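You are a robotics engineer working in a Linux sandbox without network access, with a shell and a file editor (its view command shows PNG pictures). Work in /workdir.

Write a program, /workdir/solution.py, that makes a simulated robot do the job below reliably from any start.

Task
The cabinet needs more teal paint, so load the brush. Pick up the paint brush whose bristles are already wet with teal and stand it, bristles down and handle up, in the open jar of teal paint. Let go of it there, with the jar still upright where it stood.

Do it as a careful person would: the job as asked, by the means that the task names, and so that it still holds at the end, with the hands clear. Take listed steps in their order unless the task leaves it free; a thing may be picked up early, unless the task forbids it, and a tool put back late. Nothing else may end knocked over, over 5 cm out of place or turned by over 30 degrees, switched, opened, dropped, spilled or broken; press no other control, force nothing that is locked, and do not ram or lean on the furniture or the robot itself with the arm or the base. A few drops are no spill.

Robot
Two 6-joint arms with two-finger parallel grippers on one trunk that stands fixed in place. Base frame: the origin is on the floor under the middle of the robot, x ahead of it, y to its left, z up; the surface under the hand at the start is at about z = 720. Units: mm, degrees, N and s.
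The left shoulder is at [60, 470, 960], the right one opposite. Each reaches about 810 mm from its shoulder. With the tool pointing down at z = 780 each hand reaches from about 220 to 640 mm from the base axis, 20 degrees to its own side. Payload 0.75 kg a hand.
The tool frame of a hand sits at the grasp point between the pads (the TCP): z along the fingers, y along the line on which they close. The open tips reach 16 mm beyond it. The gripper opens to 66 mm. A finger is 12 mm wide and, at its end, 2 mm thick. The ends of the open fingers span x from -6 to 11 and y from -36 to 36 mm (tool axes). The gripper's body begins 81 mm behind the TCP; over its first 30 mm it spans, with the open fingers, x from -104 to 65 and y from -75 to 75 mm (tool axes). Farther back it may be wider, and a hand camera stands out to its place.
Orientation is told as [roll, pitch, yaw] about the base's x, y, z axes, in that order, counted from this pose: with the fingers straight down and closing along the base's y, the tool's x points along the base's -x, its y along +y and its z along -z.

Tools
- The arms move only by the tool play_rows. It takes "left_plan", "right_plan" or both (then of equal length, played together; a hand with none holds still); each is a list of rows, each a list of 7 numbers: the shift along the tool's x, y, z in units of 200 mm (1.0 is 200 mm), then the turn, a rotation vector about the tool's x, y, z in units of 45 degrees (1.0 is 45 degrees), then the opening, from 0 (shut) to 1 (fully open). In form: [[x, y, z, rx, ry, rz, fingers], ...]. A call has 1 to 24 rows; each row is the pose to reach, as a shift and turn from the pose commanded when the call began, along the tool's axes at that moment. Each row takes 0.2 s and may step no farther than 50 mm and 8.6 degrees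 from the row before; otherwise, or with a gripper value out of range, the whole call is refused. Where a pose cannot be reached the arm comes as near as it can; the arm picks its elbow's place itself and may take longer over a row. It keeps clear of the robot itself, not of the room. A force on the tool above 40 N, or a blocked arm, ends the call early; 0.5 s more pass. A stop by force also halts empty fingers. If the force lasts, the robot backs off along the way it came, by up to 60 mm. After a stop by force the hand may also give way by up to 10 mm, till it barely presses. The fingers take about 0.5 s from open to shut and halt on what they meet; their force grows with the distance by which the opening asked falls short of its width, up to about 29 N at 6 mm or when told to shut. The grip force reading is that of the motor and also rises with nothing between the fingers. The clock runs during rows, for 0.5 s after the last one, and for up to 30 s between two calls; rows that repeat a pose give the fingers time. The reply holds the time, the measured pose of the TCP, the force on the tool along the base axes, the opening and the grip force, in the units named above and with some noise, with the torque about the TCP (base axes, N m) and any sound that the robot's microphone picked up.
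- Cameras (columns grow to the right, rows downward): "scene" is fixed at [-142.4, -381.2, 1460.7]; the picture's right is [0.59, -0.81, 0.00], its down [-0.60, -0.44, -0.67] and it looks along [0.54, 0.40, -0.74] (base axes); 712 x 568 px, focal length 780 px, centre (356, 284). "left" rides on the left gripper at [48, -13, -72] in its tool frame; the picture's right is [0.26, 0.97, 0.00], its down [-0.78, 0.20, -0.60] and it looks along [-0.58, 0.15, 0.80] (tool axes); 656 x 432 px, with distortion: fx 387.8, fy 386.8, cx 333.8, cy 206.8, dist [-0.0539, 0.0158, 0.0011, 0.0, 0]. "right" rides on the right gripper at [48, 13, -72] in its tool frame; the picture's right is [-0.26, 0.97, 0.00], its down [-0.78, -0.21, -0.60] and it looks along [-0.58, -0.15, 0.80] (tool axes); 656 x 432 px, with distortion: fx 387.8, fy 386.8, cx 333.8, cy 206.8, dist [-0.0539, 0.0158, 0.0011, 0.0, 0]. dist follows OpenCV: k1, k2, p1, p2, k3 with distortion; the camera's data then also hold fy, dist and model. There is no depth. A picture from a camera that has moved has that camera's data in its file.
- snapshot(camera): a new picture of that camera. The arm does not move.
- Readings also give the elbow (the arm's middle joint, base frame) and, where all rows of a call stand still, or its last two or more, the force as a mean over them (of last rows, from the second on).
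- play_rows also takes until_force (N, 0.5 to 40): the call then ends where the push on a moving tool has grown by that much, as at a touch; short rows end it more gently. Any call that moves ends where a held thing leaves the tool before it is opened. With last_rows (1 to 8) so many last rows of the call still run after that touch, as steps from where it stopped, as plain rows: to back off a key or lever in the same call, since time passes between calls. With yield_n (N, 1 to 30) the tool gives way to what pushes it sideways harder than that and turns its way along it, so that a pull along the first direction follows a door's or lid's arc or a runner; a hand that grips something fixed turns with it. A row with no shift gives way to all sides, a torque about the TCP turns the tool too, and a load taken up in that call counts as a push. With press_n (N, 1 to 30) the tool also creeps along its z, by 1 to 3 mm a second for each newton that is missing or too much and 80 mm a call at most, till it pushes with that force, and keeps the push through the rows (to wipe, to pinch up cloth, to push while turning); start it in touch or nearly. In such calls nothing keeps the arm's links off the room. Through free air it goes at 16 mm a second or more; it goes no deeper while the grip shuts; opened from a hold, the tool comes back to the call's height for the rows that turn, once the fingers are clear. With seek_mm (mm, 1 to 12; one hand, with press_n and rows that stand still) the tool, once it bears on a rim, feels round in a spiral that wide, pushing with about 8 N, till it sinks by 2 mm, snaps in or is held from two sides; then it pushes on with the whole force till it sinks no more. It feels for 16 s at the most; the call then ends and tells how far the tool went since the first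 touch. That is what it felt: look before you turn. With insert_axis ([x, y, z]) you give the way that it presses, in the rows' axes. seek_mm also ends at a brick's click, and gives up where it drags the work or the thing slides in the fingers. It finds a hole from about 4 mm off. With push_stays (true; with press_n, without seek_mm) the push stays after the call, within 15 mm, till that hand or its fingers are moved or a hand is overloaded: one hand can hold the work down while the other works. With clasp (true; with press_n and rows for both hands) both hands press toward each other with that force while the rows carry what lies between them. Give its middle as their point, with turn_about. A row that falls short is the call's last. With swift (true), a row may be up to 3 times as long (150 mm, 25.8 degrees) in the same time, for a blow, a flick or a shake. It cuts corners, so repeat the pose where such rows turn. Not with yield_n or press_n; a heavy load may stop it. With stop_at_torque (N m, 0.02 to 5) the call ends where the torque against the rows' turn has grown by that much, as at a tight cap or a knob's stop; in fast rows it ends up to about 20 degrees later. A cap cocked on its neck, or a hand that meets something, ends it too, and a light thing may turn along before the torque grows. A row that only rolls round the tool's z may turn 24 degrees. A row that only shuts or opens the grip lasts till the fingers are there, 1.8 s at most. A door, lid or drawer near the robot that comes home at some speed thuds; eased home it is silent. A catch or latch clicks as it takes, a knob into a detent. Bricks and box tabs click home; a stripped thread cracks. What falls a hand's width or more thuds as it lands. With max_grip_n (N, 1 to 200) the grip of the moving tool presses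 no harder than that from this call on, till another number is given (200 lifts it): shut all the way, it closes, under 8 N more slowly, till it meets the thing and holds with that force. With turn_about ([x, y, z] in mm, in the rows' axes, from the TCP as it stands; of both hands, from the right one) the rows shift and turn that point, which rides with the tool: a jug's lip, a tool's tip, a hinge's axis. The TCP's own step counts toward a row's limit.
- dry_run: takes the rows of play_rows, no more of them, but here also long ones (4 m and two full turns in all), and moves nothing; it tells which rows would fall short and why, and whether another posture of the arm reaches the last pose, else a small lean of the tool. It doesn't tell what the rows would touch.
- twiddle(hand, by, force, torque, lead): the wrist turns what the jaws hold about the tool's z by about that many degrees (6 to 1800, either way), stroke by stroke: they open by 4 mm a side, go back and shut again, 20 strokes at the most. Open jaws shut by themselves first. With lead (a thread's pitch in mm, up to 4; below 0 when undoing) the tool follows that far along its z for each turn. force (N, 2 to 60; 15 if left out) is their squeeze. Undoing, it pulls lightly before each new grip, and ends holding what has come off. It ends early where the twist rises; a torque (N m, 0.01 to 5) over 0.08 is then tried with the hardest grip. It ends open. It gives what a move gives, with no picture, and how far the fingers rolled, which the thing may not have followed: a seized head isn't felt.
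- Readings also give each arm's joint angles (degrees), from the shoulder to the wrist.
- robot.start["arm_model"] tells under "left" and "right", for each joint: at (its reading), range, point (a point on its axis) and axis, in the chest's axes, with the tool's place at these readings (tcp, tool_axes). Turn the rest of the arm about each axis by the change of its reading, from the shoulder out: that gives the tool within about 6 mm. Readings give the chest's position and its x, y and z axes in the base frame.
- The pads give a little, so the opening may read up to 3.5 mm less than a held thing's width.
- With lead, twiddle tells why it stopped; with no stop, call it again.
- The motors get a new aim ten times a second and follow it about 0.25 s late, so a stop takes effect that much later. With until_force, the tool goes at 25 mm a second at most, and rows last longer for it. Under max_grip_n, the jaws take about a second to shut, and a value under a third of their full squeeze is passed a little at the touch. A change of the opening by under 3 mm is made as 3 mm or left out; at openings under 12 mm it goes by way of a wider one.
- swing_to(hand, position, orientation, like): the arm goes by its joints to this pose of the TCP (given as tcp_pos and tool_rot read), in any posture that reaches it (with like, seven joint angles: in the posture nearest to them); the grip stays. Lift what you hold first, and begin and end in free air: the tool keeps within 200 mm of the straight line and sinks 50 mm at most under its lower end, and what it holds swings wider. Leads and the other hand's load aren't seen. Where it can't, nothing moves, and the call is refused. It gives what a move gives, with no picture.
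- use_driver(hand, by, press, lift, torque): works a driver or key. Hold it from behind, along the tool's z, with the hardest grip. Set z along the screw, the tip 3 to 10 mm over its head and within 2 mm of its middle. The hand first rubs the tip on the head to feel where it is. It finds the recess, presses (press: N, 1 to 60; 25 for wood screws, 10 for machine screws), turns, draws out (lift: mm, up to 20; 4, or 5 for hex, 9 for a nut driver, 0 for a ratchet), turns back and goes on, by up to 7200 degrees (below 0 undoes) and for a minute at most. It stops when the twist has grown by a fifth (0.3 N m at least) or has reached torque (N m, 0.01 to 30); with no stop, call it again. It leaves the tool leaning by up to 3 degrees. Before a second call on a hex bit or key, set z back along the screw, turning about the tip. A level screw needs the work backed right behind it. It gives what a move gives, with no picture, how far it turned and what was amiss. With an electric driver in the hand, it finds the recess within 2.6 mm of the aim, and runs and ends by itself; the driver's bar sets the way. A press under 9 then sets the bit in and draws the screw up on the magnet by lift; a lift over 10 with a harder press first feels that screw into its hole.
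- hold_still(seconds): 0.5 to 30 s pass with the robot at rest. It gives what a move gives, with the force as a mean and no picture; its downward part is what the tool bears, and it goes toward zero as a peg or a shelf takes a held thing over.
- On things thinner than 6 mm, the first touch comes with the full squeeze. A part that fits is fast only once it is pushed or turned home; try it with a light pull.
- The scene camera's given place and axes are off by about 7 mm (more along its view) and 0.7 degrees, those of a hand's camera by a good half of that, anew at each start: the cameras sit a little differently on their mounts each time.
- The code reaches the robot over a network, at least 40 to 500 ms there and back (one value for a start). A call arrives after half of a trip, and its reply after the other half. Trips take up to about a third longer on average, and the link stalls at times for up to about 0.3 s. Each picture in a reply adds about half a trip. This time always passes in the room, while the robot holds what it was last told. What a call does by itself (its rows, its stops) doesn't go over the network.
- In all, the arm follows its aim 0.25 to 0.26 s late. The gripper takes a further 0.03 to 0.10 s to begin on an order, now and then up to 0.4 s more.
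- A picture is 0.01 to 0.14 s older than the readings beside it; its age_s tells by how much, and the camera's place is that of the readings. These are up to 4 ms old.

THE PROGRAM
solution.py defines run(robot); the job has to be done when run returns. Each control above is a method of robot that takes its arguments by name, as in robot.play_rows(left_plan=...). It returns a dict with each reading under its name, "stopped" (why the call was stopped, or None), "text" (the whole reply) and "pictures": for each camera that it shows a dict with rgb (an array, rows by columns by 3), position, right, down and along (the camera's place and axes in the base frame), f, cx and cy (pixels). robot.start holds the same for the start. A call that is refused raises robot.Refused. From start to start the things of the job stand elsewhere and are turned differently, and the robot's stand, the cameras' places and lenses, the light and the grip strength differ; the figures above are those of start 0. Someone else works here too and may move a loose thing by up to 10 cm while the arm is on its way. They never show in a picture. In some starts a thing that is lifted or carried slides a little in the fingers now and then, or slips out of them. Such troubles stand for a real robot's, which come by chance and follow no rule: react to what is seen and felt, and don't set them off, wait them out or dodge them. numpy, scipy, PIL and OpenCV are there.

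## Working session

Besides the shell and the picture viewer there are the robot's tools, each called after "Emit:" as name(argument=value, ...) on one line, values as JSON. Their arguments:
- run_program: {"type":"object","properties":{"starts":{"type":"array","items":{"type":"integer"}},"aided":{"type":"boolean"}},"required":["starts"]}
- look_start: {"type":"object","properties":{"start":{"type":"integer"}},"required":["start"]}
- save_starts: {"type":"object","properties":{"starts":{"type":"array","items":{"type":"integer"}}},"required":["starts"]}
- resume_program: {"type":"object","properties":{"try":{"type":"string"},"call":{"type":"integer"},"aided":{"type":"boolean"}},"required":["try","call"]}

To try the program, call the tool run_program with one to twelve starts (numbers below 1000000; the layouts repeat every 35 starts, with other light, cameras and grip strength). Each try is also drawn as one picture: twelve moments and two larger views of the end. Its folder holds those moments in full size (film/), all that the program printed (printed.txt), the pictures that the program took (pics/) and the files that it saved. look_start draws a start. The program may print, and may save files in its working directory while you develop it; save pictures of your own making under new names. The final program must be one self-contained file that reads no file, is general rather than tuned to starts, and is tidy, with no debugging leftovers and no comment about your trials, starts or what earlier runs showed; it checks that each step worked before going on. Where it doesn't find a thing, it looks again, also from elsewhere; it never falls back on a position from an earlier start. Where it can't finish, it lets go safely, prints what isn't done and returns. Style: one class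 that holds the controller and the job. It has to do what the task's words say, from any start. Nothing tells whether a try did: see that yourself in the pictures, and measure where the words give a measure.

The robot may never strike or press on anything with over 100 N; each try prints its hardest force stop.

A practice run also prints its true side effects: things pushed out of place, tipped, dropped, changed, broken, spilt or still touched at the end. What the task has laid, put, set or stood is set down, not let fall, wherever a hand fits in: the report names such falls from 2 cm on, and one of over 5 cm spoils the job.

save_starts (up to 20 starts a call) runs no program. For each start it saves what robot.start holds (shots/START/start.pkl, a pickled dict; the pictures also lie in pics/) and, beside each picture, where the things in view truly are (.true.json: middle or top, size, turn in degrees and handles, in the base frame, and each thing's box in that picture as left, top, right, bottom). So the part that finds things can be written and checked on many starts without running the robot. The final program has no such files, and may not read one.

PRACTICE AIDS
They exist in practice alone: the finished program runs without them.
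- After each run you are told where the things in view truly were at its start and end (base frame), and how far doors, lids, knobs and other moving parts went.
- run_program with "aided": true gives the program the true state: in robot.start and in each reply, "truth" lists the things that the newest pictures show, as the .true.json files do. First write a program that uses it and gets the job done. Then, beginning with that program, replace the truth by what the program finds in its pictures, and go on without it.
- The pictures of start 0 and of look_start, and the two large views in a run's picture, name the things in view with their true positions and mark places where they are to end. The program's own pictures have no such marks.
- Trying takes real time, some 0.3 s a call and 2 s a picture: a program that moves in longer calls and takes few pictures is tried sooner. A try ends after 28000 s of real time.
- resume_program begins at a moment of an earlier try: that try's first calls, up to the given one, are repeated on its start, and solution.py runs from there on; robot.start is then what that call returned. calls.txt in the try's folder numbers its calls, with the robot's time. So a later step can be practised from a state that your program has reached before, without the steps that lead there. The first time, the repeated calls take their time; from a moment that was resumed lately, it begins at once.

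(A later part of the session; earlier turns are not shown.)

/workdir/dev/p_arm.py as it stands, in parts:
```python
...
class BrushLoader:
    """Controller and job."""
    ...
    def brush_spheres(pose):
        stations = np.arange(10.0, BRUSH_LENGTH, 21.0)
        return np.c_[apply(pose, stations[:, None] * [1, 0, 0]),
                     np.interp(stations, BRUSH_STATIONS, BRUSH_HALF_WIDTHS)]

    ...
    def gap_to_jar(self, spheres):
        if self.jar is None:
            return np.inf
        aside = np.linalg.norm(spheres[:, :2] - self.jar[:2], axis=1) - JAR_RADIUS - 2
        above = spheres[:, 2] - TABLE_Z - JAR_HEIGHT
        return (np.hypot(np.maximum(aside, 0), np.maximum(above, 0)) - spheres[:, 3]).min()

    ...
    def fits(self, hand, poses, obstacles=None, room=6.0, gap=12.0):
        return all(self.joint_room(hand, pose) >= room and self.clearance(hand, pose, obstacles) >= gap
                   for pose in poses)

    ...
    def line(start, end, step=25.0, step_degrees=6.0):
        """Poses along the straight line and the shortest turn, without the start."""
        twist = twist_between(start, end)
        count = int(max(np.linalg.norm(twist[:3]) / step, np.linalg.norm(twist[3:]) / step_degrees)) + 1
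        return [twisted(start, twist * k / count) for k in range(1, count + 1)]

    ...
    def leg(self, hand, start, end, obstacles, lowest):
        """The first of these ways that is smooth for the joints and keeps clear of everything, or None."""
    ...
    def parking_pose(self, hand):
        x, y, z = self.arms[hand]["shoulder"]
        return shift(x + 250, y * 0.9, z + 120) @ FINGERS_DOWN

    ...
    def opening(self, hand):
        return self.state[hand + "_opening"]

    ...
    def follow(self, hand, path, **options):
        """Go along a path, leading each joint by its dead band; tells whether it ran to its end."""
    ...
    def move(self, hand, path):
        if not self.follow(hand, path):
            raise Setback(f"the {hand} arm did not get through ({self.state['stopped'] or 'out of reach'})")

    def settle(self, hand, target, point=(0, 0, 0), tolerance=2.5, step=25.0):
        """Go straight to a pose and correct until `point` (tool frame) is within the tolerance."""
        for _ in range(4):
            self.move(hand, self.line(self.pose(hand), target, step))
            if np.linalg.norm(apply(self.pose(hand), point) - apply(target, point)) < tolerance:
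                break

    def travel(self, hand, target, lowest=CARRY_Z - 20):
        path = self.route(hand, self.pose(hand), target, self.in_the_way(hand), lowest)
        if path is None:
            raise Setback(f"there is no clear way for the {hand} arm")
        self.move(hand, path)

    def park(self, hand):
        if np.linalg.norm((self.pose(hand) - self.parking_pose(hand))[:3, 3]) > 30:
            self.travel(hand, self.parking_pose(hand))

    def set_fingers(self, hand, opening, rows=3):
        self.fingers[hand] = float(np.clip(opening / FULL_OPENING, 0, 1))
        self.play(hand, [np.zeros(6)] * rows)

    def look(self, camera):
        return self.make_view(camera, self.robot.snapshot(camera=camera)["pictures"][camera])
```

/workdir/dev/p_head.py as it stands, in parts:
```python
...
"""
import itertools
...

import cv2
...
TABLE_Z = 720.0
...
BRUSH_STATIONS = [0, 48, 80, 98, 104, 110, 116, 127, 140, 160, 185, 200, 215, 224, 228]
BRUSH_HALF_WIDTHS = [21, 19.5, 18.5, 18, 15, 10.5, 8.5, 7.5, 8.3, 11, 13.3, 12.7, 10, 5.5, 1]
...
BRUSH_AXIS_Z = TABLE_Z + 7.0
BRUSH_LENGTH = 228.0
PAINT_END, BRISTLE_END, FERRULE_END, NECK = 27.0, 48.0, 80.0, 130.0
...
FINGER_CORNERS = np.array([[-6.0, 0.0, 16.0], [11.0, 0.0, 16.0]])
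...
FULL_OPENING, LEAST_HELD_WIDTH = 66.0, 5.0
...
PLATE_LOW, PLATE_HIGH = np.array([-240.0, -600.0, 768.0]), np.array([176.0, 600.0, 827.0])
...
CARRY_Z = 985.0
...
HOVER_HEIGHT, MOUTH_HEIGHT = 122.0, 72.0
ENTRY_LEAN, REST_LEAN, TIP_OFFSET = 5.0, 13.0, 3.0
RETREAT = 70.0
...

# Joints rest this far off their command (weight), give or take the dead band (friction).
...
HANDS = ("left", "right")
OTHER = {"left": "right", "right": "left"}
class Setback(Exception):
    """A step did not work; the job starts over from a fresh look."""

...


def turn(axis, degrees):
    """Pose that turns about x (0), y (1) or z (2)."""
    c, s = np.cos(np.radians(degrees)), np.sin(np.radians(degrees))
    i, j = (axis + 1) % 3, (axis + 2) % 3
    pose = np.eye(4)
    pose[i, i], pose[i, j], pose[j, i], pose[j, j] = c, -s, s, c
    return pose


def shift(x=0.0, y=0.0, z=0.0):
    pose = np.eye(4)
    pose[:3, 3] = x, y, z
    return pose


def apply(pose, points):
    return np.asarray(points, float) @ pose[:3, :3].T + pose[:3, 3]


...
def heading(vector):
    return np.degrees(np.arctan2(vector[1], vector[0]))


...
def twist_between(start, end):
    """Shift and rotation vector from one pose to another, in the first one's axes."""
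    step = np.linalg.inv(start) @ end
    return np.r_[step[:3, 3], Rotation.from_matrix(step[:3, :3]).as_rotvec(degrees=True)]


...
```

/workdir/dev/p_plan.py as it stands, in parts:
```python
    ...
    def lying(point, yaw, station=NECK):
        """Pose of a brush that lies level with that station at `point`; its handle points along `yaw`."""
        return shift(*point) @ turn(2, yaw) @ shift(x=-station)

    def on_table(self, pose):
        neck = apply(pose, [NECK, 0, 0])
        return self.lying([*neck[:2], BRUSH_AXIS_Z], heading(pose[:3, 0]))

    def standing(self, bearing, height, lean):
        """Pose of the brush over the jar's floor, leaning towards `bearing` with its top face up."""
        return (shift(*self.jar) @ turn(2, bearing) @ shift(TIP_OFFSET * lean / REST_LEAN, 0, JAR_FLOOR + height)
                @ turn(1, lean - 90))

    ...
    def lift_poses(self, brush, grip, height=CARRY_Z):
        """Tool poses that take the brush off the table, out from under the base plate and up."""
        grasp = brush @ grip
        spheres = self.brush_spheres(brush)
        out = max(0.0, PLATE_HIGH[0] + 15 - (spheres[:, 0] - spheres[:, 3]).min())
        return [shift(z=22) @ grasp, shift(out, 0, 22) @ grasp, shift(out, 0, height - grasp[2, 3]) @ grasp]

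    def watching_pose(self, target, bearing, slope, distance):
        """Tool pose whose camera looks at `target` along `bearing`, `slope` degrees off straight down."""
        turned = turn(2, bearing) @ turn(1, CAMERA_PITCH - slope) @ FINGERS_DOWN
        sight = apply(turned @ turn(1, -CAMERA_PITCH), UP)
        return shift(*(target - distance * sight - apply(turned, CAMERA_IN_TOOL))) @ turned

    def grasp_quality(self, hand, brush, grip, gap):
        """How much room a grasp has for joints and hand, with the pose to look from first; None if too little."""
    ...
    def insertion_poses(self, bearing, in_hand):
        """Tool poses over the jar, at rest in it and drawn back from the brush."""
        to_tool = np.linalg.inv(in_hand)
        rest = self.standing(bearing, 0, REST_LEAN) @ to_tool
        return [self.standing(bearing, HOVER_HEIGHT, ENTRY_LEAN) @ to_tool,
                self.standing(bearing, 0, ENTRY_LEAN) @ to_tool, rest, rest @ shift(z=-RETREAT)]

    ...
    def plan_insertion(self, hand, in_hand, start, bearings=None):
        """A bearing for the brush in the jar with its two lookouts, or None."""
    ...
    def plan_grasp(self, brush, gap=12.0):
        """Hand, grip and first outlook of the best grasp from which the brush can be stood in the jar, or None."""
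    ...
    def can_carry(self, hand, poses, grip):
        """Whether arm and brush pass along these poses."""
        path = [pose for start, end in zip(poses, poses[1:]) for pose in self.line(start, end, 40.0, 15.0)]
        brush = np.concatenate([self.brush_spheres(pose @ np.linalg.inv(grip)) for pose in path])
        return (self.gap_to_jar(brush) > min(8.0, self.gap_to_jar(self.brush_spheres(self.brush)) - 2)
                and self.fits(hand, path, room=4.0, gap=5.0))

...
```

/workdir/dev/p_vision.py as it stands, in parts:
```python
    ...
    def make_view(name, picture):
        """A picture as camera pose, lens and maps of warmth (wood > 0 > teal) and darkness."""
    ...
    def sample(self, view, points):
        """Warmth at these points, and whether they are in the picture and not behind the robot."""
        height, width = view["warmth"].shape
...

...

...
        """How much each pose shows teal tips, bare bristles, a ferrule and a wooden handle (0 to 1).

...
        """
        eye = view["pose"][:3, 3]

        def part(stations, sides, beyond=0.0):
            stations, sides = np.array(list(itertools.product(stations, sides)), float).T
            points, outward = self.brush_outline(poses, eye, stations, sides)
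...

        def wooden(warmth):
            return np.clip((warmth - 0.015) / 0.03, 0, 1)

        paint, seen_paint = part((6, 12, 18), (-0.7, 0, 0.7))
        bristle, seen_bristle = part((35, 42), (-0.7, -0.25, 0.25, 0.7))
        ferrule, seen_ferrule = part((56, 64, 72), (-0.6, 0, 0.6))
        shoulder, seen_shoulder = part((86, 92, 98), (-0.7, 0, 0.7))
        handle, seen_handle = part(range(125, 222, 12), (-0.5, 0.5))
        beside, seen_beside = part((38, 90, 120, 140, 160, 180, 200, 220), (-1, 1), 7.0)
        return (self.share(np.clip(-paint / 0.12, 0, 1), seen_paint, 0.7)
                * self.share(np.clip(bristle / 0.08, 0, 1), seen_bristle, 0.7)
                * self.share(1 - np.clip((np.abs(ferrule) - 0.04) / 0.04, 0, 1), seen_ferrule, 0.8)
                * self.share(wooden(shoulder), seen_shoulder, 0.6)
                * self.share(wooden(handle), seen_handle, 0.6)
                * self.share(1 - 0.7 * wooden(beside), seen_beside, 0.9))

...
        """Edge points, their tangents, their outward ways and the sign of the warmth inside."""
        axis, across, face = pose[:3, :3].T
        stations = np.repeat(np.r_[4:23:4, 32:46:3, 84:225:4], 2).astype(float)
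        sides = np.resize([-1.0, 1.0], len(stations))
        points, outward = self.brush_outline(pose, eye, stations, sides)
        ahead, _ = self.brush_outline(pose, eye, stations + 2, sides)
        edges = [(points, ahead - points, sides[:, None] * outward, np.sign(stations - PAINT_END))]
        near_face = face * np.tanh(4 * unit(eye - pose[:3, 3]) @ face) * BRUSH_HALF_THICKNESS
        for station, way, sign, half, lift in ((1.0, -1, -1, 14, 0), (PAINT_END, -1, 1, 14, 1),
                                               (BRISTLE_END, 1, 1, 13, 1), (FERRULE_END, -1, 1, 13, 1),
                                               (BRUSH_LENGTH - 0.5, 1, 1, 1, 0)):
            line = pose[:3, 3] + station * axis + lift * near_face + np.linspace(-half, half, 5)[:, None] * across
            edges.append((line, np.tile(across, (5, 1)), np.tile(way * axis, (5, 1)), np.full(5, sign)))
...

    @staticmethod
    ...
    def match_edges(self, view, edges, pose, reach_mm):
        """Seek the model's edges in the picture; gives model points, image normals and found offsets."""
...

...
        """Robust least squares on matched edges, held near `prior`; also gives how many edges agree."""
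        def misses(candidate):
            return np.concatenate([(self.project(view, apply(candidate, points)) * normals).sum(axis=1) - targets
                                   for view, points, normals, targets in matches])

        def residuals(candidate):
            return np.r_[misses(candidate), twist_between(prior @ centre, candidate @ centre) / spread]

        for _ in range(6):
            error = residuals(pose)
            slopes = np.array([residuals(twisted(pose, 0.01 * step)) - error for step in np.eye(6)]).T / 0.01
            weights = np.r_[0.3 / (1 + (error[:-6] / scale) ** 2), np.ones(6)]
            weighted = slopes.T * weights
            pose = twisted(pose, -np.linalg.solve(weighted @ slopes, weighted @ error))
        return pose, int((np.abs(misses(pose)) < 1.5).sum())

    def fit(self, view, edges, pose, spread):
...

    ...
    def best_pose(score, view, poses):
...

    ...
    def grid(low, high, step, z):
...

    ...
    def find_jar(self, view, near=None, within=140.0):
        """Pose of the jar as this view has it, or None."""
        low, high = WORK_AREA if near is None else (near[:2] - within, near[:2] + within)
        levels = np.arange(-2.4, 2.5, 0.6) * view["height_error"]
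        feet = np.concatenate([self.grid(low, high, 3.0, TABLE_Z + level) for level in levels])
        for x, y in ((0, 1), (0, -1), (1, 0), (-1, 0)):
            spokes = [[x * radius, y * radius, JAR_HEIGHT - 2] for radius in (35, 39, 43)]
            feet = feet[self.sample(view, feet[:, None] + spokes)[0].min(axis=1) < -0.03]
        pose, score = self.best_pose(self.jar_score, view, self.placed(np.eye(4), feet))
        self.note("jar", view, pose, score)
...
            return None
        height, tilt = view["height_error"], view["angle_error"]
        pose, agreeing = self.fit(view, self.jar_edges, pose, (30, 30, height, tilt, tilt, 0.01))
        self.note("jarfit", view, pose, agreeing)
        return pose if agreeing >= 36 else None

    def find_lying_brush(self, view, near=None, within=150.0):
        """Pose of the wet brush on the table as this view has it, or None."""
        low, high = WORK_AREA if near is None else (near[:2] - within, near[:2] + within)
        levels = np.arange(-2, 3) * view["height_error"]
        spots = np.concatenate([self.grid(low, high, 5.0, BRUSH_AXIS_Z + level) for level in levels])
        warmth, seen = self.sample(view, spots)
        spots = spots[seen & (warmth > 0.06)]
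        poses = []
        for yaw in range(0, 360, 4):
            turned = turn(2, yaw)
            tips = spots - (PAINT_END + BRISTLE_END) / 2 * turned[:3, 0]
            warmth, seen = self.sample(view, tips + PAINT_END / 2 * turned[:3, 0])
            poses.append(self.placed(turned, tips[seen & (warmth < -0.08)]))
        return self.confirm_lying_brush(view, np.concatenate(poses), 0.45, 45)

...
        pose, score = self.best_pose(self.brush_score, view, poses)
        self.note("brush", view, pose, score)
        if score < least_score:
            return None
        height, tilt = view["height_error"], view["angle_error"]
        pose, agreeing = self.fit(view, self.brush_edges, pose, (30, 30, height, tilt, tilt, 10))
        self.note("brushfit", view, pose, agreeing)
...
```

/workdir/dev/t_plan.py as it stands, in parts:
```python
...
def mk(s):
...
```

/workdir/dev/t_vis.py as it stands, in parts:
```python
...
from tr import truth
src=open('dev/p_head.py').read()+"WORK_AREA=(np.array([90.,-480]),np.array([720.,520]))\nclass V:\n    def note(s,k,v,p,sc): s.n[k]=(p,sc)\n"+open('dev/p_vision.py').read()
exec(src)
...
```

```bash
cd /workdir; sed -i 's/- 2 \* abs(roll) + (8 if side == 180 else 0)/- 3 * abs(roll) - side \/ 20/' dev/p_plan.py
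cat >> dev/p_plan.py <<'E'
    def is_free(self, brush):
        """Whether a recent picture shows bare table, or just the wet brush, all over this footprint."""
        patch = apply(brush, self.grid((-20, -40), (BRUSH_LENGTH + 21, 41), 10.0, -5.0))
        own = apply(np.linalg.inv(self.brush), patch)
        free = (np.abs(own[:, 1]) < 42) & (np.abs(own[:, 0] - BRUSH_LENGTH / 2) < BRUSH_LENGTH / 2 + 22)
        for view in self.table_views:
            warmth, seen = self.sample(view, patch)
            free |= seen & (np.abs(warmth) < 0.04)
        return free.mean() > 0.97

    def free_spots(self):
        """Places on the table near the brush's own where it could lie, nearest first."""
        neck, yaw = apply(self.brush, [NECK, 0, 0]), heading(self.brush[:3, 0])
        moves = itertools.product((0, 45, 90, 135, -45, -90), (0, 50, -50, 100, -100), (0, 30, -30, 60, -60))
        for dx, dy, turned in sorted(moves, key=lambda move: np.hypot(*move[:2]) + abs(move[2])):
            spot = self.lying(neck + [dx, dy, 0], yaw + turned)
            spheres = self.brush_spheres(spot)
            if (spheres[:, 0].min() > PLATE_HIGH[0] + 25 and self.gap_to_jar(spheres) > 45
                    and apply(spot, [NECK, 0, 0])[0] > PLATE_HIGH[0] + 115 and self.is_free(spot)):
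                yield spot

    def shunt_poses(self, grip, spot):
        """Tool poses that carry the brush low over the table to another spot."""
        return self.lift_poses(self.brush, grip)[:2] + [shift(z=30) @ spot @ grip, spot @ grip]

    def plan_shunt(self, gap):
        """For a brush that lies awkwardly: hand, grip, outlook and a better spot to lay it on, or None."""
        options = []
        for hand, side, station, tilt, roll in itertools.product(
                HANDS, (0, 180), (NECK, 89.0, 64.0, 185.0), (0, 15, -15, -28, 28), (0, -10, 10, -20, 20)):
            grip = self.grip(station, tilt, roll, side)
            grasp = self.grasp_quality(hand, self.brush, grip, gap)
            if grasp:
                quality = grasp[0] - abs(roll) - abs(tilt) / 5 - abs(station - 110) / 4
                options.append((quality, hand, grip, grasp[1]))
        options.sort(key=lambda option: -option[0])
        for spot in itertools.islice(self.free_spots(), 12 if options else 0):
            if self.plan_grasp(spot, 22.0):
                for _, hand, grip, outlook in options:
                    if self.can_carry(hand, self.shunt_poses(grip, spot), grip):
                        return hand, grip, outlook, spot
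        return None

    def plan_pick(self):
        """Hand, grip, outlook, and the spot to move the brush to first (None if it goes straight to the jar)."""
        for gap in (12.0, 5.0):
            direct = self.plan_grasp(self.brush, gap)
            plan = (*direct, None) if direct else self.plan_shunt(gap)
            if plan:
                return plan
        raise Setback("neither hand can take the brush where it lies")

E
cat > dev/p_job.py <<'E'
    # ------------------------------------------------------------------ finding the things

    def take_in(self, view):
        """Fill in whichever of jar and brush is still missing from this view."""
        self.table_views = self.table_views[-3:] + [view]
        if self.jar is None:
            jar = self.find_jar(view)
            self.jar = None if jar is None else np.r_[jar[:2, 3], TABLE_Z]
        if self.brush is None:
            brush = self.find_lying_brush(view)
            self.brush = None if brush is None else self.on_table(brush)
        return self.jar is not None and self.brush is not None

    def survey(self):
        """Find jar and brush anew: in the scene, then with the arms out of its view, then from both hands."""
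        self.jar = self.brush = None
        self.table_views = []
        if self.take_in(self.look("scene")):
            return
        for hand in HANDS:
            self.park(hand)
        if self.take_in(self.look("scene")):
            return
        for x, y, hand in itertools.product((340, 500, 240), (100, -100, 290), HANDS[::-1]):
            target = np.array([x, y * np.sign(self.arms[hand]["shoulder"][1]), TABLE_Z])
            for bearing, slope in itertools.product((0, 45, -45), (15, 35)):
                pose = self.watching_pose(target, bearing, slope, 400)
                parked = self.spheres(OTHER[hand], self.parking_pose(OTHER[hand]))
                if self.fits(hand, [pose], parked):
                    self.park(OTHER[hand])
                    self.travel(hand, pose)
                    if self.take_in(self.look(hand)):
                        return
                    break
        raise Setback("the jar was not found" if self.jar is None else "the wet brush was not found")

    def jar_has_moved(self, view, tolerance):
        """Look for the jar around its known place and take the new one if it has been moved."""
        jar = self.find_jar(view, self.jar)
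        if jar is None or np.linalg.norm(jar[:2, 3] - self.jar[:2]) < tolerance:
            return False
        print("The jar has been moved.")
        self.jar = np.r_[jar[:2, 3], TABLE_Z]
        return True

    # ------------------------------------------------------------------ taking and laying down the brush

    def line_up(self):
        """Plan the grasp and confirm it from the hand's camera; plans anew if things have been moved."""
        for _ in range(4):
            hand, grip, outlook, spot = self.plan_pick()
            self.note("plan", hand, grip, spot)
            self.park(OTHER[hand])
            self.travel(hand, outlook)
            view = self.look(hand)
            seen = self.find_lying_brush(view, apply(self.brush, [BRISTLE_END, 0, 0]))
            if seen is None:
                raise Setback("the brush is no longer where it was seen")
            self.table_views.append(view)
            change = twist_between(self.brush, self.on_table(seen))
            moved = np.linalg.norm(change[:2]) > 50 or abs(change[5]) > 15
            if moved:
                print("The brush has been moved.")
                self.brush = self.on_table(seen)
            if not self.jar_has_moved(self.look("scene"), 20.0) and not moved:
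                return hand, grip, spot, self.lying(apply(seen, [NECK, 0, 0]), heading(seen[:3, 0]))
        raise Setback("the things keep being moved")

    def close_look(self, hand, expected):
        """The brush's pose from close by, where the picture shows only a part of it."""
        view = self.look(hand)
        neck, yaw = apply(expected, [NECK, 0, 0]), heading(expected[:3, 0])
        steps = np.arange(-21, 22, 3.0)
        poses = np.array([self.lying(neck + [dx, dy, dz], yaw + turned)
                          for dx, dy, dz, turned in itertools.product(steps, steps, (-8, 0, 8), (-4, 0, 4))])
        seen = self.confirm_lying_brush(view, poses, 0.25, 22)
        if seen is None:
            raise Setback("the brush is not under the hand")
        return self.lying(apply(seen, [NECK, 0, 0]), heading(seen[:3, 0]))

    def grasp(self, hand, grip, brush):
        """Come down in stages, correcting by sight, rest the fingertips on the table and close."""
        station = apply(grip, FINGER_CORNERS.mean(axis=0))[0]
        width = 2 * np.interp(station, BRUSH_STATIONS, BRUSH_HALF_WIDTHS)
        level = self.on_table(brush)
        self.move(hand, self.leg(hand, self.pose(hand), shift(z=75) @ level @ grip, None, 0.0)
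                  or self.line(self.pose(hand), shift(z=75) @ level @ grip))
        brush = self.close_look(hand, brush)
        self.settle(hand, shift(z=30) @ brush @ grip)
        brush = self.close_look(hand, brush)
        self.brush = self.on_table(brush)
        self.note("grasp", hand, brush, grip)
        if abs(brush[2, 3] - BRUSH_AXIS_Z) > 22:
            raise Setback("the brush does not lie on the table")
        self.fingers[hand] = min(1.0, (width + 30) / FULL_OPENING)
        self.settle(hand, shift(z=16) @ brush @ grip)
        self.move(hand, self.line(self.pose(hand), shift(z=-TOUCH_DEPTH) @ brush @ grip, 5.0))
        self.set_fingers(hand, 0.0, 4)
        self.note("shut", hand, None, width)
        if not width - 7 < self.opening(hand) < width + 9:
            raise Setback("the fingers did not close on the brush's handle")
        self.holder, self.in_hand = hand, np.linalg.inv(grip)

    def release(self, hand):
        self.holder = None
        self.set_fingers(hand, self.opening(hand) + 4)
        self.set_fingers(hand, self.opening(hand) + 25)

    def lay_down(self, hand, spot):
        """Lower the held brush onto the table until the fingertips rest there, and let go."""
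        target = spot @ np.linalg.inv(self.in_hand)
        self.settle(hand, shift(z=15) @ target)
        self.follow(hand, self.line(self.pose(hand), shift(z=-TOUCH_DEPTH) @ target, 5.0))
        self.release(hand)
        self.withdraw(hand)

    def withdraw(self, hand):
        """Take an empty hand up out of the things on the table, and open it."""
        rise = CARRY_Z - 40 - self.pose(hand)[2, 3]
        if self.opening(hand) < 30:
            self.set_fingers(hand, 40.0)
        if rise > 0:
            self.follow(hand, self.line(self.pose(hand), shift(z=rise) @ self.pose(hand)))
        self.set_fingers(hand, FULL_OPENING)

    def pick_up(self):
        """Leave the brush held at carrying height; if it lies awkwardly, move it to a better spot first."""
        for _ in range(3):
            hand, grip, spot, seen = self.line_up()
            self.grasp(hand, grip, seen)
            poses = self.lift_poses(self.brush, grip) if spot is None else self.shunt_poses(grip, spot)[:-1]
            path = [pose for start, end in zip([self.pose(hand)] + poses, poses)
                    for pose in self.line(start, end, 20.0)]
            self.move(hand, path)
            if spot is None:
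                return hand
            print("Moving the brush to where it can be taken by its neck.")
            self.lay_down(hand, spot)
            self.brush = spot
        raise Setback("the brush could not be brought to a good spot")

    # ------------------------------------------------------------------ standing the brush in the jar

    def anchored(self, view):
        """The view with its camera's pose corrected so that the jar stands at its known place, or None."""
        jar = self.find_jar(view, self.jar, 60.0)
        if jar is None:
            return None
        correction = shift(*self.jar) @ np.linalg.inv(jar)
        return dict(view, pose=correction @ view["pose"], drift=np.linalg.norm(jar[:2, 3] - self.jar[:2]))

    def seek_held_brush(self, view, expected, lowest):
        """The held brush's pose as one view has it, allowing for slip in the fingers; None if not seen."""
        pivot, steps = shift(x=NECK), np.arange(-48, 49, 6.0)
        turns = [expected @ pivot @ turn(1, pitch) @ turn(2, yaw) @ np.linalg.inv(pivot)
                 for pitch in range(-48, 49, 6) for yaw in (-6, 0, 6)]
        moves = np.array([shift(*(right * view["pose"][:3, 0] + down * view["pose"][:3, 1]))
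                          for right in steps for down in steps])
        poses = (moves[:, None] @ np.array(turns)[None]).reshape(-1, 4, 4)

        def score(view, poses):
            likeness = (poses[:, :3, 0] @ expected[:3, 0]) ** 0.5
            return self.brush_score(view, poses, lowest) * likeness

        pose, best = self.best_pose(score, view, poses)
        self.note("held", view, pose, best)
        if best < 0.3:
            return None
        pose, agreeing = self.fit(view, partial(self.brush_edges, lowest=lowest), pose, (15, 15, 15, 5, 15, 8))
        self.note("heldfit", view, pose, agreeing)
        return pose if agreeing >= 20 else None

    def measure_brush(self, views, expected, spread, lowest=0.0):
        """The brush's pose by the jar, from the views that show it, and how many these are."""
        edges = partial(self.brush_edges, lowest=lowest)
        seeds = [(view, self.seek_held_brush(view, expected, lowest)) for view in views if view]
        seeds = [(view, seed) for view, seed in seeds if seed is not None]
        if not seeds:
            return None, 0
        centre = shift(x=NECK)
        matches = [self.match_edges(view, edges, seed, 2.5) for view, seed in seeds]
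        pose, agreeing = seeds[0][1], 0
        for scale in (12.0, 4.0, 1.5, 1.0):
            pose, agreeing = self.solve_pose(matches, pose, expected, np.array(spread, float), scale, centre)
            if scale < 2:
                matches = [self.match_edges(view, edges, pose, 3.0) for view, _ in seeds]
        self.note("joint", [view for view, _ in seeds], pose, (agreeing, twist_between(expected @ centre, pose @ centre)))
        return (pose, len(seeds)) if agreeing >= 18 * len(seeds) else (None, 0)

    def sight_jar(self, camera):
        """A view tied to the jar, or None where it does not show the jar."""
        view = self.look(camera)
        if self.jar_has_moved(view, 18.0 if camera == "scene" else 55.0):
            raise JarMoved
        return self.anchored(view)

    def update_grip(self, hand, views, spread, lowest=0.0, least_views=1):
        pose, count = self.measure_brush(views, self.pose(hand) @ self.in_hand, spread, lowest)
        if count < least_views:
            raise Setback("the held brush and the jar could not be seen together")
        self.in_hand = np.linalg.inv(self.pose(hand)) @ pose
        return pose

    def guide(self, hand, target, step=12.0):
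        """Bring the held brush to a pose, judged by its bristles."""
        self.settle(hand, target @ np.linalg.inv(self.in_hand), apply(self.in_hand, [25, 0, 0]), 2.5, step)

    def hover(self, hand):
        """Carry the brush over the jar and measure from two sides how it sits in the hand."""
        watcher = OTHER[hand]
        plan = self.plan_insertion(hand, self.in_hand, self.pose(hand))
        if plan is None:
            raise Setback("the hand cannot bring the brush over the jar")
        bearing, lookouts = plan
        self.park(watcher)
        self.travel(hand, self.insertion_poses(bearing, self.in_hand)[0])
        views = []
        for lookout in lookouts:
            self.travel(watcher, lookout)
            views.append(self.sight_jar(watcher))
        views.append(self.sight_jar("scene"))
        self.update_grip(hand, views, (15, 12, 15, 4, 20, 6), least_views=2)
        return bearing

    def lower_in(self, hand, bearing):
        """Lower the brush into the jar in stages, looking after each, until it rests on the floor."""
        watcher, drift = OTHER[hand], (8, 4, 4, 1, 4, 2)
        for height, lean, lowest in ((HOVER_HEIGHT - 12, ENTRY_LEAN, 0), (MOUTH_HEIGHT, ENTRY_LEAN, PAINT_END),
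                                     (6.0, REST_LEAN, FERRULE_END)):
            target = self.standing(bearing, height, lean)
            for _ in range(4):
                self.guide(hand, target)
                pose = self.update_grip(hand, [self.sight_jar(watcher), self.sight_jar("scene")], drift, lowest)
                miss = np.linalg.norm(apply(pose, [25, 0, 0]) - apply(target, [25, 0, 0]))
                self.note("stage", hand, pose, (height, miss))
                if miss < 6:
                    break
            else:
                raise Setback("the brush does not go where it is steered")
        rest = self.standing(bearing, -2.0, REST_LEAN) @ np.linalg.inv(self.in_hand)
        self.move(hand, self.line(self.pose(hand), rest, 3.0))

    def let_go(self, hand):
        self.release(hand)
        self.move(hand, self.line(self.pose(hand), self.pose(hand) @ shift(z=-RETREAT), 12.0))
        self.set_fingers(hand, FULL_OPENING)

    def stand_brush(self):
        hand = self.pick_up()
        bearing = self.hover(hand)
        self.lower_in(hand, bearing)
        self.let_go(hand)
        self.look(OTHER[hand]); self.look("scene")
        for side in (OTHER[hand], hand):
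            self.park(side)

    def run(self):
        self.survey()
        self.stand_brush()


def run(robot):
    BrushLoader(robot).run()
E
python3 - <<'E'
s=open('dev/p_head.py').read()
s=s.replace("import itertools\n","import itertools\nfrom functools import partial\n").replace("RETREAT = 70.0\n","RETREAT = 70.0\nTOUCH_DEPTH = 6.0\n")
s=s.replace('''def turn(axis''','''class JarMoved(Setback):
    """The jar is no longer under the held brush."""


def turn(axis''',1)
open('dev/p_head.py','w').write(s)
s=open('dev/p_vision.py').read()
s=s.replace('''    def brush_score(self, view, poses):
        """How much each pose shows teal tips, bare bristles, a ferrule and a wooden handle (0 to 1)."""''','''    def brush_score(self, view, poses, lowest=0.0):
        """How much each pose shows teal tips, bare bristles, a ferrule and a wooden handle (0 to 1).

        What lies nearer to the tips than station `lowest` is left out, as hidden in the jar.
        """''')
s=s.replace('''            return self.sample(view, points + beyond * sides[:, None] * outward)
''','''            warmth, seen = self.sample(view, points + beyond * sides[:, None] * outward)
            return warmth, seen & (stations >= lowest)
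''')
s=s.replace("def brush_edges(self, pose, eye):","def brush_edges(self, pose, eye, lowest=0.0):")
s=s.replace('''        return [np.concatenate(column) for column in zip(*edges)]
''','''        columns = [np.concatenate(column) for column in zip(*edges)]
        shown = (columns[0] - pose[:3, 3]) @ axis > lowest - 1
        return [column[shown] for column in columns]
''')
s=s.replace("def solve_pose(self, matches, pose, prior, spread, scale):","def solve_pose(self, matches, pose, prior, spread, scale, centre=np.eye(4)):")
s=s.replace("twist_between(prior, candidate) / spread","twist_between(prior @ centre, candidate @ centre) / spread")
s=s.replace("def confirm_lying_brush(self, view, poses, least_score):","def confirm_lying_brush(self, view, poses, least_score, least_edges):").replace("np.concatenate(poses), 0.4)","np.concatenate(poses), 0.45, 45)").replace("return pose if agreeing >= 40 else None","return pose if agreeing >= least_edges else None")
s=s.replace("        if score < 0.3:\n            return None\n        height","        if score < 0.42:\n            return None\n        height")
open('dev/p_vision.py','w').write(s)
E
cat > dev/p_dev.py <<'E'


import pickle as _pk
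np.set_printoptions(precision=1, suppress=True, linewidth=200)
_LOG = []
def _note(self, kind, a, b, c):
    t = self.state.get("time", 0)
    if kind == "follow":
        e = (self.pose(a) - b)[:3, 3]
        print(f"  {t} mv {a[0]} n{c} to {b[:3,3].round()} err {e} {np.linalg.norm(twist_between(b, self.pose(a))[3:]):.1f}d F {self.state[a+'_force']} op {self.opening(a)} {self.state['stopped'] or ''}",
              [l for l in self.state['text'].split('\n') if not l.startswith(('left_', 'right_', 'time', 'chest', 'left joints', 'right joints'))] or '')
    elif kind == "plan":
        print(f"{t} PLAN {a} station {b[0,3]:.0f} tilt {np.degrees(np.arcsin(-b[0,2])):.0f} roll {np.degrees(np.arcsin(b[2,1])):.0f} side {int(b[1,1]<0)} shunt {None if c is None else (apply(c,[NECK,0,0]), round(heading(c[:3,0])))} jar {self.jar} neck {apply(self.brush,[NECK,0,0])} yaw {heading(self.brush[:3,0]):.0f}")
    elif kind == "grasp":
        print(f"{t} GRASP neck {apply(b,[NECK,0,0])} yaw {heading(b[:3,0]):.1f}")
    elif kind == "shut":
        print(f"{t} SHUT opening {self.opening(a)} want {c:.1f} grip {self.state[a+'_grasp_force']} tcp {self.pose(a)[:3,3]} F {self.state[a+'_force']}")
    elif kind == "stage":
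        print(f"{t} STAGE {c[0]} miss {c[1]:.1f} tip-jar {b[:3,3]-self.jar} axis {(b[:3,0]*100).round()}")
    elif kind == "joint":
        print(f"{t} JOINT {[v['name'] for v in a]} agree {c[0]} change {c[1]}")
        for v in a: _LOG.append((kind, v['index'], v['pose'], b))
    else:
        where = None if b is None else (b[:3, 3] if kind.startswith('jar') else apply(b, [NECK, 0, 0]))
        print(f"    {kind} {a['name']}#{a['index']} {c:.2f} {where if kind.endswith('fit') or c < 0.5 else ''}")
        if b is not None: _LOG.append((kind, a['index'], a['pose'], b))
BrushLoader.note = _note
_PICS = []
def _look(self, camera):
    rep = self.robot.snapshot(camera=camera)
    _PICS.append((camera, rep["pictures"][camera]))
    for t in rep.get("truth") or []:
        if t['name'] == 'wet paint brush': print('    TRUE', t['centre'], t['yaw'], t['tilt'], t['foot_top_z'])
    return dict(self.make_view(camera, rep["pictures"][camera]), index=len(_PICS) - 1)
BrushLoader.look = _look
_run = run
def run(robot):
    try: _run(robot)
    finally: _pk.dump((_PICS, _LOG), open('log.pkl', 'wb'))
E
cat > dev/build.sh <<'E'
cd /workdir; cat dev/p_head.py dev/p_arm.py dev/p_vision.py dev/p_plan.py dev/p_job.py > dev/core.py
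if [ "$1" = final ]; then grep -v 'self\.note(' dev/core.py > solution.py; else cat dev/core.py dev/p_dev.py > solution.py; fi
E
sh dev/build.sh; python3 dev/t_plan.py 1 3 10 26 33
```

```text
1 r tilt 15 roll -8 side 1 [ 61  61  53  12  52 -70] 34 be 330 [ 71  34  82 -71  84 -64] [-80, -120] 1.0s
3 l tilt 15 roll -8 side 1 [ 38  37 105  24  27 -31] 44 be 240 [50 26 97 87 56 63] [80, 20] 0.9s
10 l tilt 5 roll 0 side 0 [ 46  26 127   4  22 158] 38 be 240 [  53   36   85   93   65 -120] [80, 20] 0.4s
26 NONE
33 NONE
```

Emit:
run_program(starts=[2], aided=true)

```text
start 2: the program ran to its end; ended at 60 s after 40 calls; force stops 0; side effects: none; picture: runs/007_start2/film.png
truly, at the start (base frame, mm): wet paint brush middle [306.0, 146.0, 727.0], turned 142.0 degrees; teal paint jar middle [374.0, -73.0, 764.0], turned 87.0 degrees; teal paint jar lid middle [475.0, -205.0, 727.0], turned -90.0 degrees; used stir stick middle [440.0, 300.0, 722.0], turned -85.0 degrees; water mister trigger middle [690.0, 369.0, 900.0], turned to -0.0 degrees (shut 0.0, open 20.0); sanding block middle [550.0, 330.0, 735.0], turned -75.0 degrees
truly, at the end (base frame, mm): wet paint brush middle [410.0, -83.0, 822.0], turned 165.0 degrees; teal paint jar middle [373.0, -73.0, 764.0], turned 88.0 degrees; black rag middle [470.0, -457.0, 734.0], its own corners [[495.0, -451.0, 721.0], [501.0, -396.0, 721.0], [393.0, -424.0, 721.0], [474.0, -555.0, 721.0]], 42% lying open; used stir stick middle [440.0, 300.0, 722.0], turned -85.0 degrees; coral paint jar middle [459.0, -639.0, 754.0], turned -50.0 degrees; sanding block middle [550.0, 330.0, 735.0], turned -75.0 degrees; pink rag middle [556.0, -498.0, 734.0], its own corners [[552.0, -523.0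, 721.0], [498.0, -535.0, 721.0], [516.0, -424.0, 721.0], [654.0, -493.0, 721.0]], 42% lying open; teal paint jar lid middle [475.0, -205.0, 727.0], turned -90.0 degrees
truly, parts that move: water mister trigger turns from 0 (shut) to 20 (open) degrees: -0 at the start, -0 to -0 on the way, -0 at the end; mirror door turns from 0 (shut) to 120 (open) degrees: 0 at the start, 0 to 0 on the way, 0 at the end
3 
    jarfit scene#9 70.00 [377.6 -75.4 724.1]
    held right#8 0.89 
    heldfit right#8 85.00 [387.2 -81.2 960.9]
    held scene#9 0.83 
    heldfit scene#9 98.00 [392.7 -84.7 968.1]
36.2 JOINT ['right', 'scene'] agree 173 change [-2.2 -0.   1.  -0.5  0.4 -0.1]
36.2 STAGE 110.0 miss 4.3 tip-jar [ -1.5   1.9 110. ] axis [10. -3. 99.]
  38.5 mv l n3 to [388. -62. 932.] err [ 1.8 -0.3  3.7] 0.2d F [0.0, -2.2, 4.4] op 15.2  
  39.4 mv l n1 to [388. -62. 932.] err [-0.1  0.4 -0.5] 0.3d F [1.1, -2.3, 4.0] op 15.2  
    TRUE [384.0, -74.0, 908.0] 168.0 85 [793.0, 1022.0]
    jar right#10 0.55 
    jarfit right#10 71.00 [371.9 -73.3 721.5]
    jar right#10 0.54 
    jarfit right#10 71.00 [372.  -73.3 721.5]
    TRUE [384.0, -74.0, 908.0] 167.0 85 [793.0, 1022.0]
    jar scene#11 0.50 
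    jarfit scene#11 68.00 [378.7 -77.9 728.2]
    jar scene#11 0.52 
    jarfit scene#11 69.00 [378.6 -77.6 727.6]
    held right#10 0.60 
    heldfit right#10 87.00 [389.4 -78.8 922.9]
    held scene#11 0.51 
    heldfit scene#11 91.00 [395.1 -92.5 937.5]
39.4 JOINT ['right', 'scene'] agree 156 change [-1.5 -0.9  0.2 -0.3  0.6 -0.1]
39.4 STAGE 72.0 miss 2.3 tip-jar [-0.   0.1 73. ] axis [  9.  -3. 100.]
  42.3 mv l n6 to [409. -67. 865.] err [-0.8  0.5 -1. ] 0.1d F [-8.2, 17.6, 2.7] op 15.8  
    TRUE [401.0, -79.0, 840.0] 167.0 78 [726.0, 953.0]
    jar right#12 0.52 
    jarfit right#12 70.00 [371.5 -73.5 721.8]
    jar right#12 0.51 
    jarfit right#12 70.00 [371.5 -73.6 721.9]
    TRUE [401.0, -79.0, 840.0] 167.0 78 [726.0, 953.0]
    jar scene#13 0.46 [372.5 -65.6 714.6]
    jarfit scene#13 66.00 [377.8 -76.  725.1]
    jar scene#13 0.50 
    jarfit scene#13 62.00 [378.6 -77.5 727.6]
    held right#12 0.35 [407.8 -83.4 854.6]
    heldfit right#12 70.00 [411.1 -75.4 854. ]
    held scene#13 0.35 [407.8 -83.4 854.6]
    heldfit scene#13 62.00 [409.5 -90.7 860.4]
42.3 JOINT ['right', 'scene'] agree 119 change [-0.3  2.3  1.2 -0.2 -1.3  0.4]
42.3 STAGE 6.0 miss 2.3 tip-jar [3.7 0.6 7.3] axis [20. -5. 98.]
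  44.6 mv l n3 to [409. -69. 857.] err [0.2 0.7 2.6] 0.5d F [-6.8, 18.7, 5.0] op 15.5  
  49.2 mv l n6 to [355. -54. 898.] err [-1.8 -1.6 -0.7] 0.4d F [5.6, -18.1, -6.7] op 44.3  
    TRUE [410.0, -83.0, 822.0] 165.0 52 [728.0, 917.0]
    TRUE [410.0, -83.0, 822.0] 165.0 52 [728.0, 917.0]
  54.1 mv r n13 to [ 310. -423. 1080.] err [-4.1  1.9  1.6] 0.5d F [-9.8, -1.0, -9.6] op 66.0  
  59.6 mv l n24 to [ 310.  423. 1080.] err [ 3.6 -1.6  3. ] 1.6d F [-8.8, 1.0, -8.5] op 66.0
```

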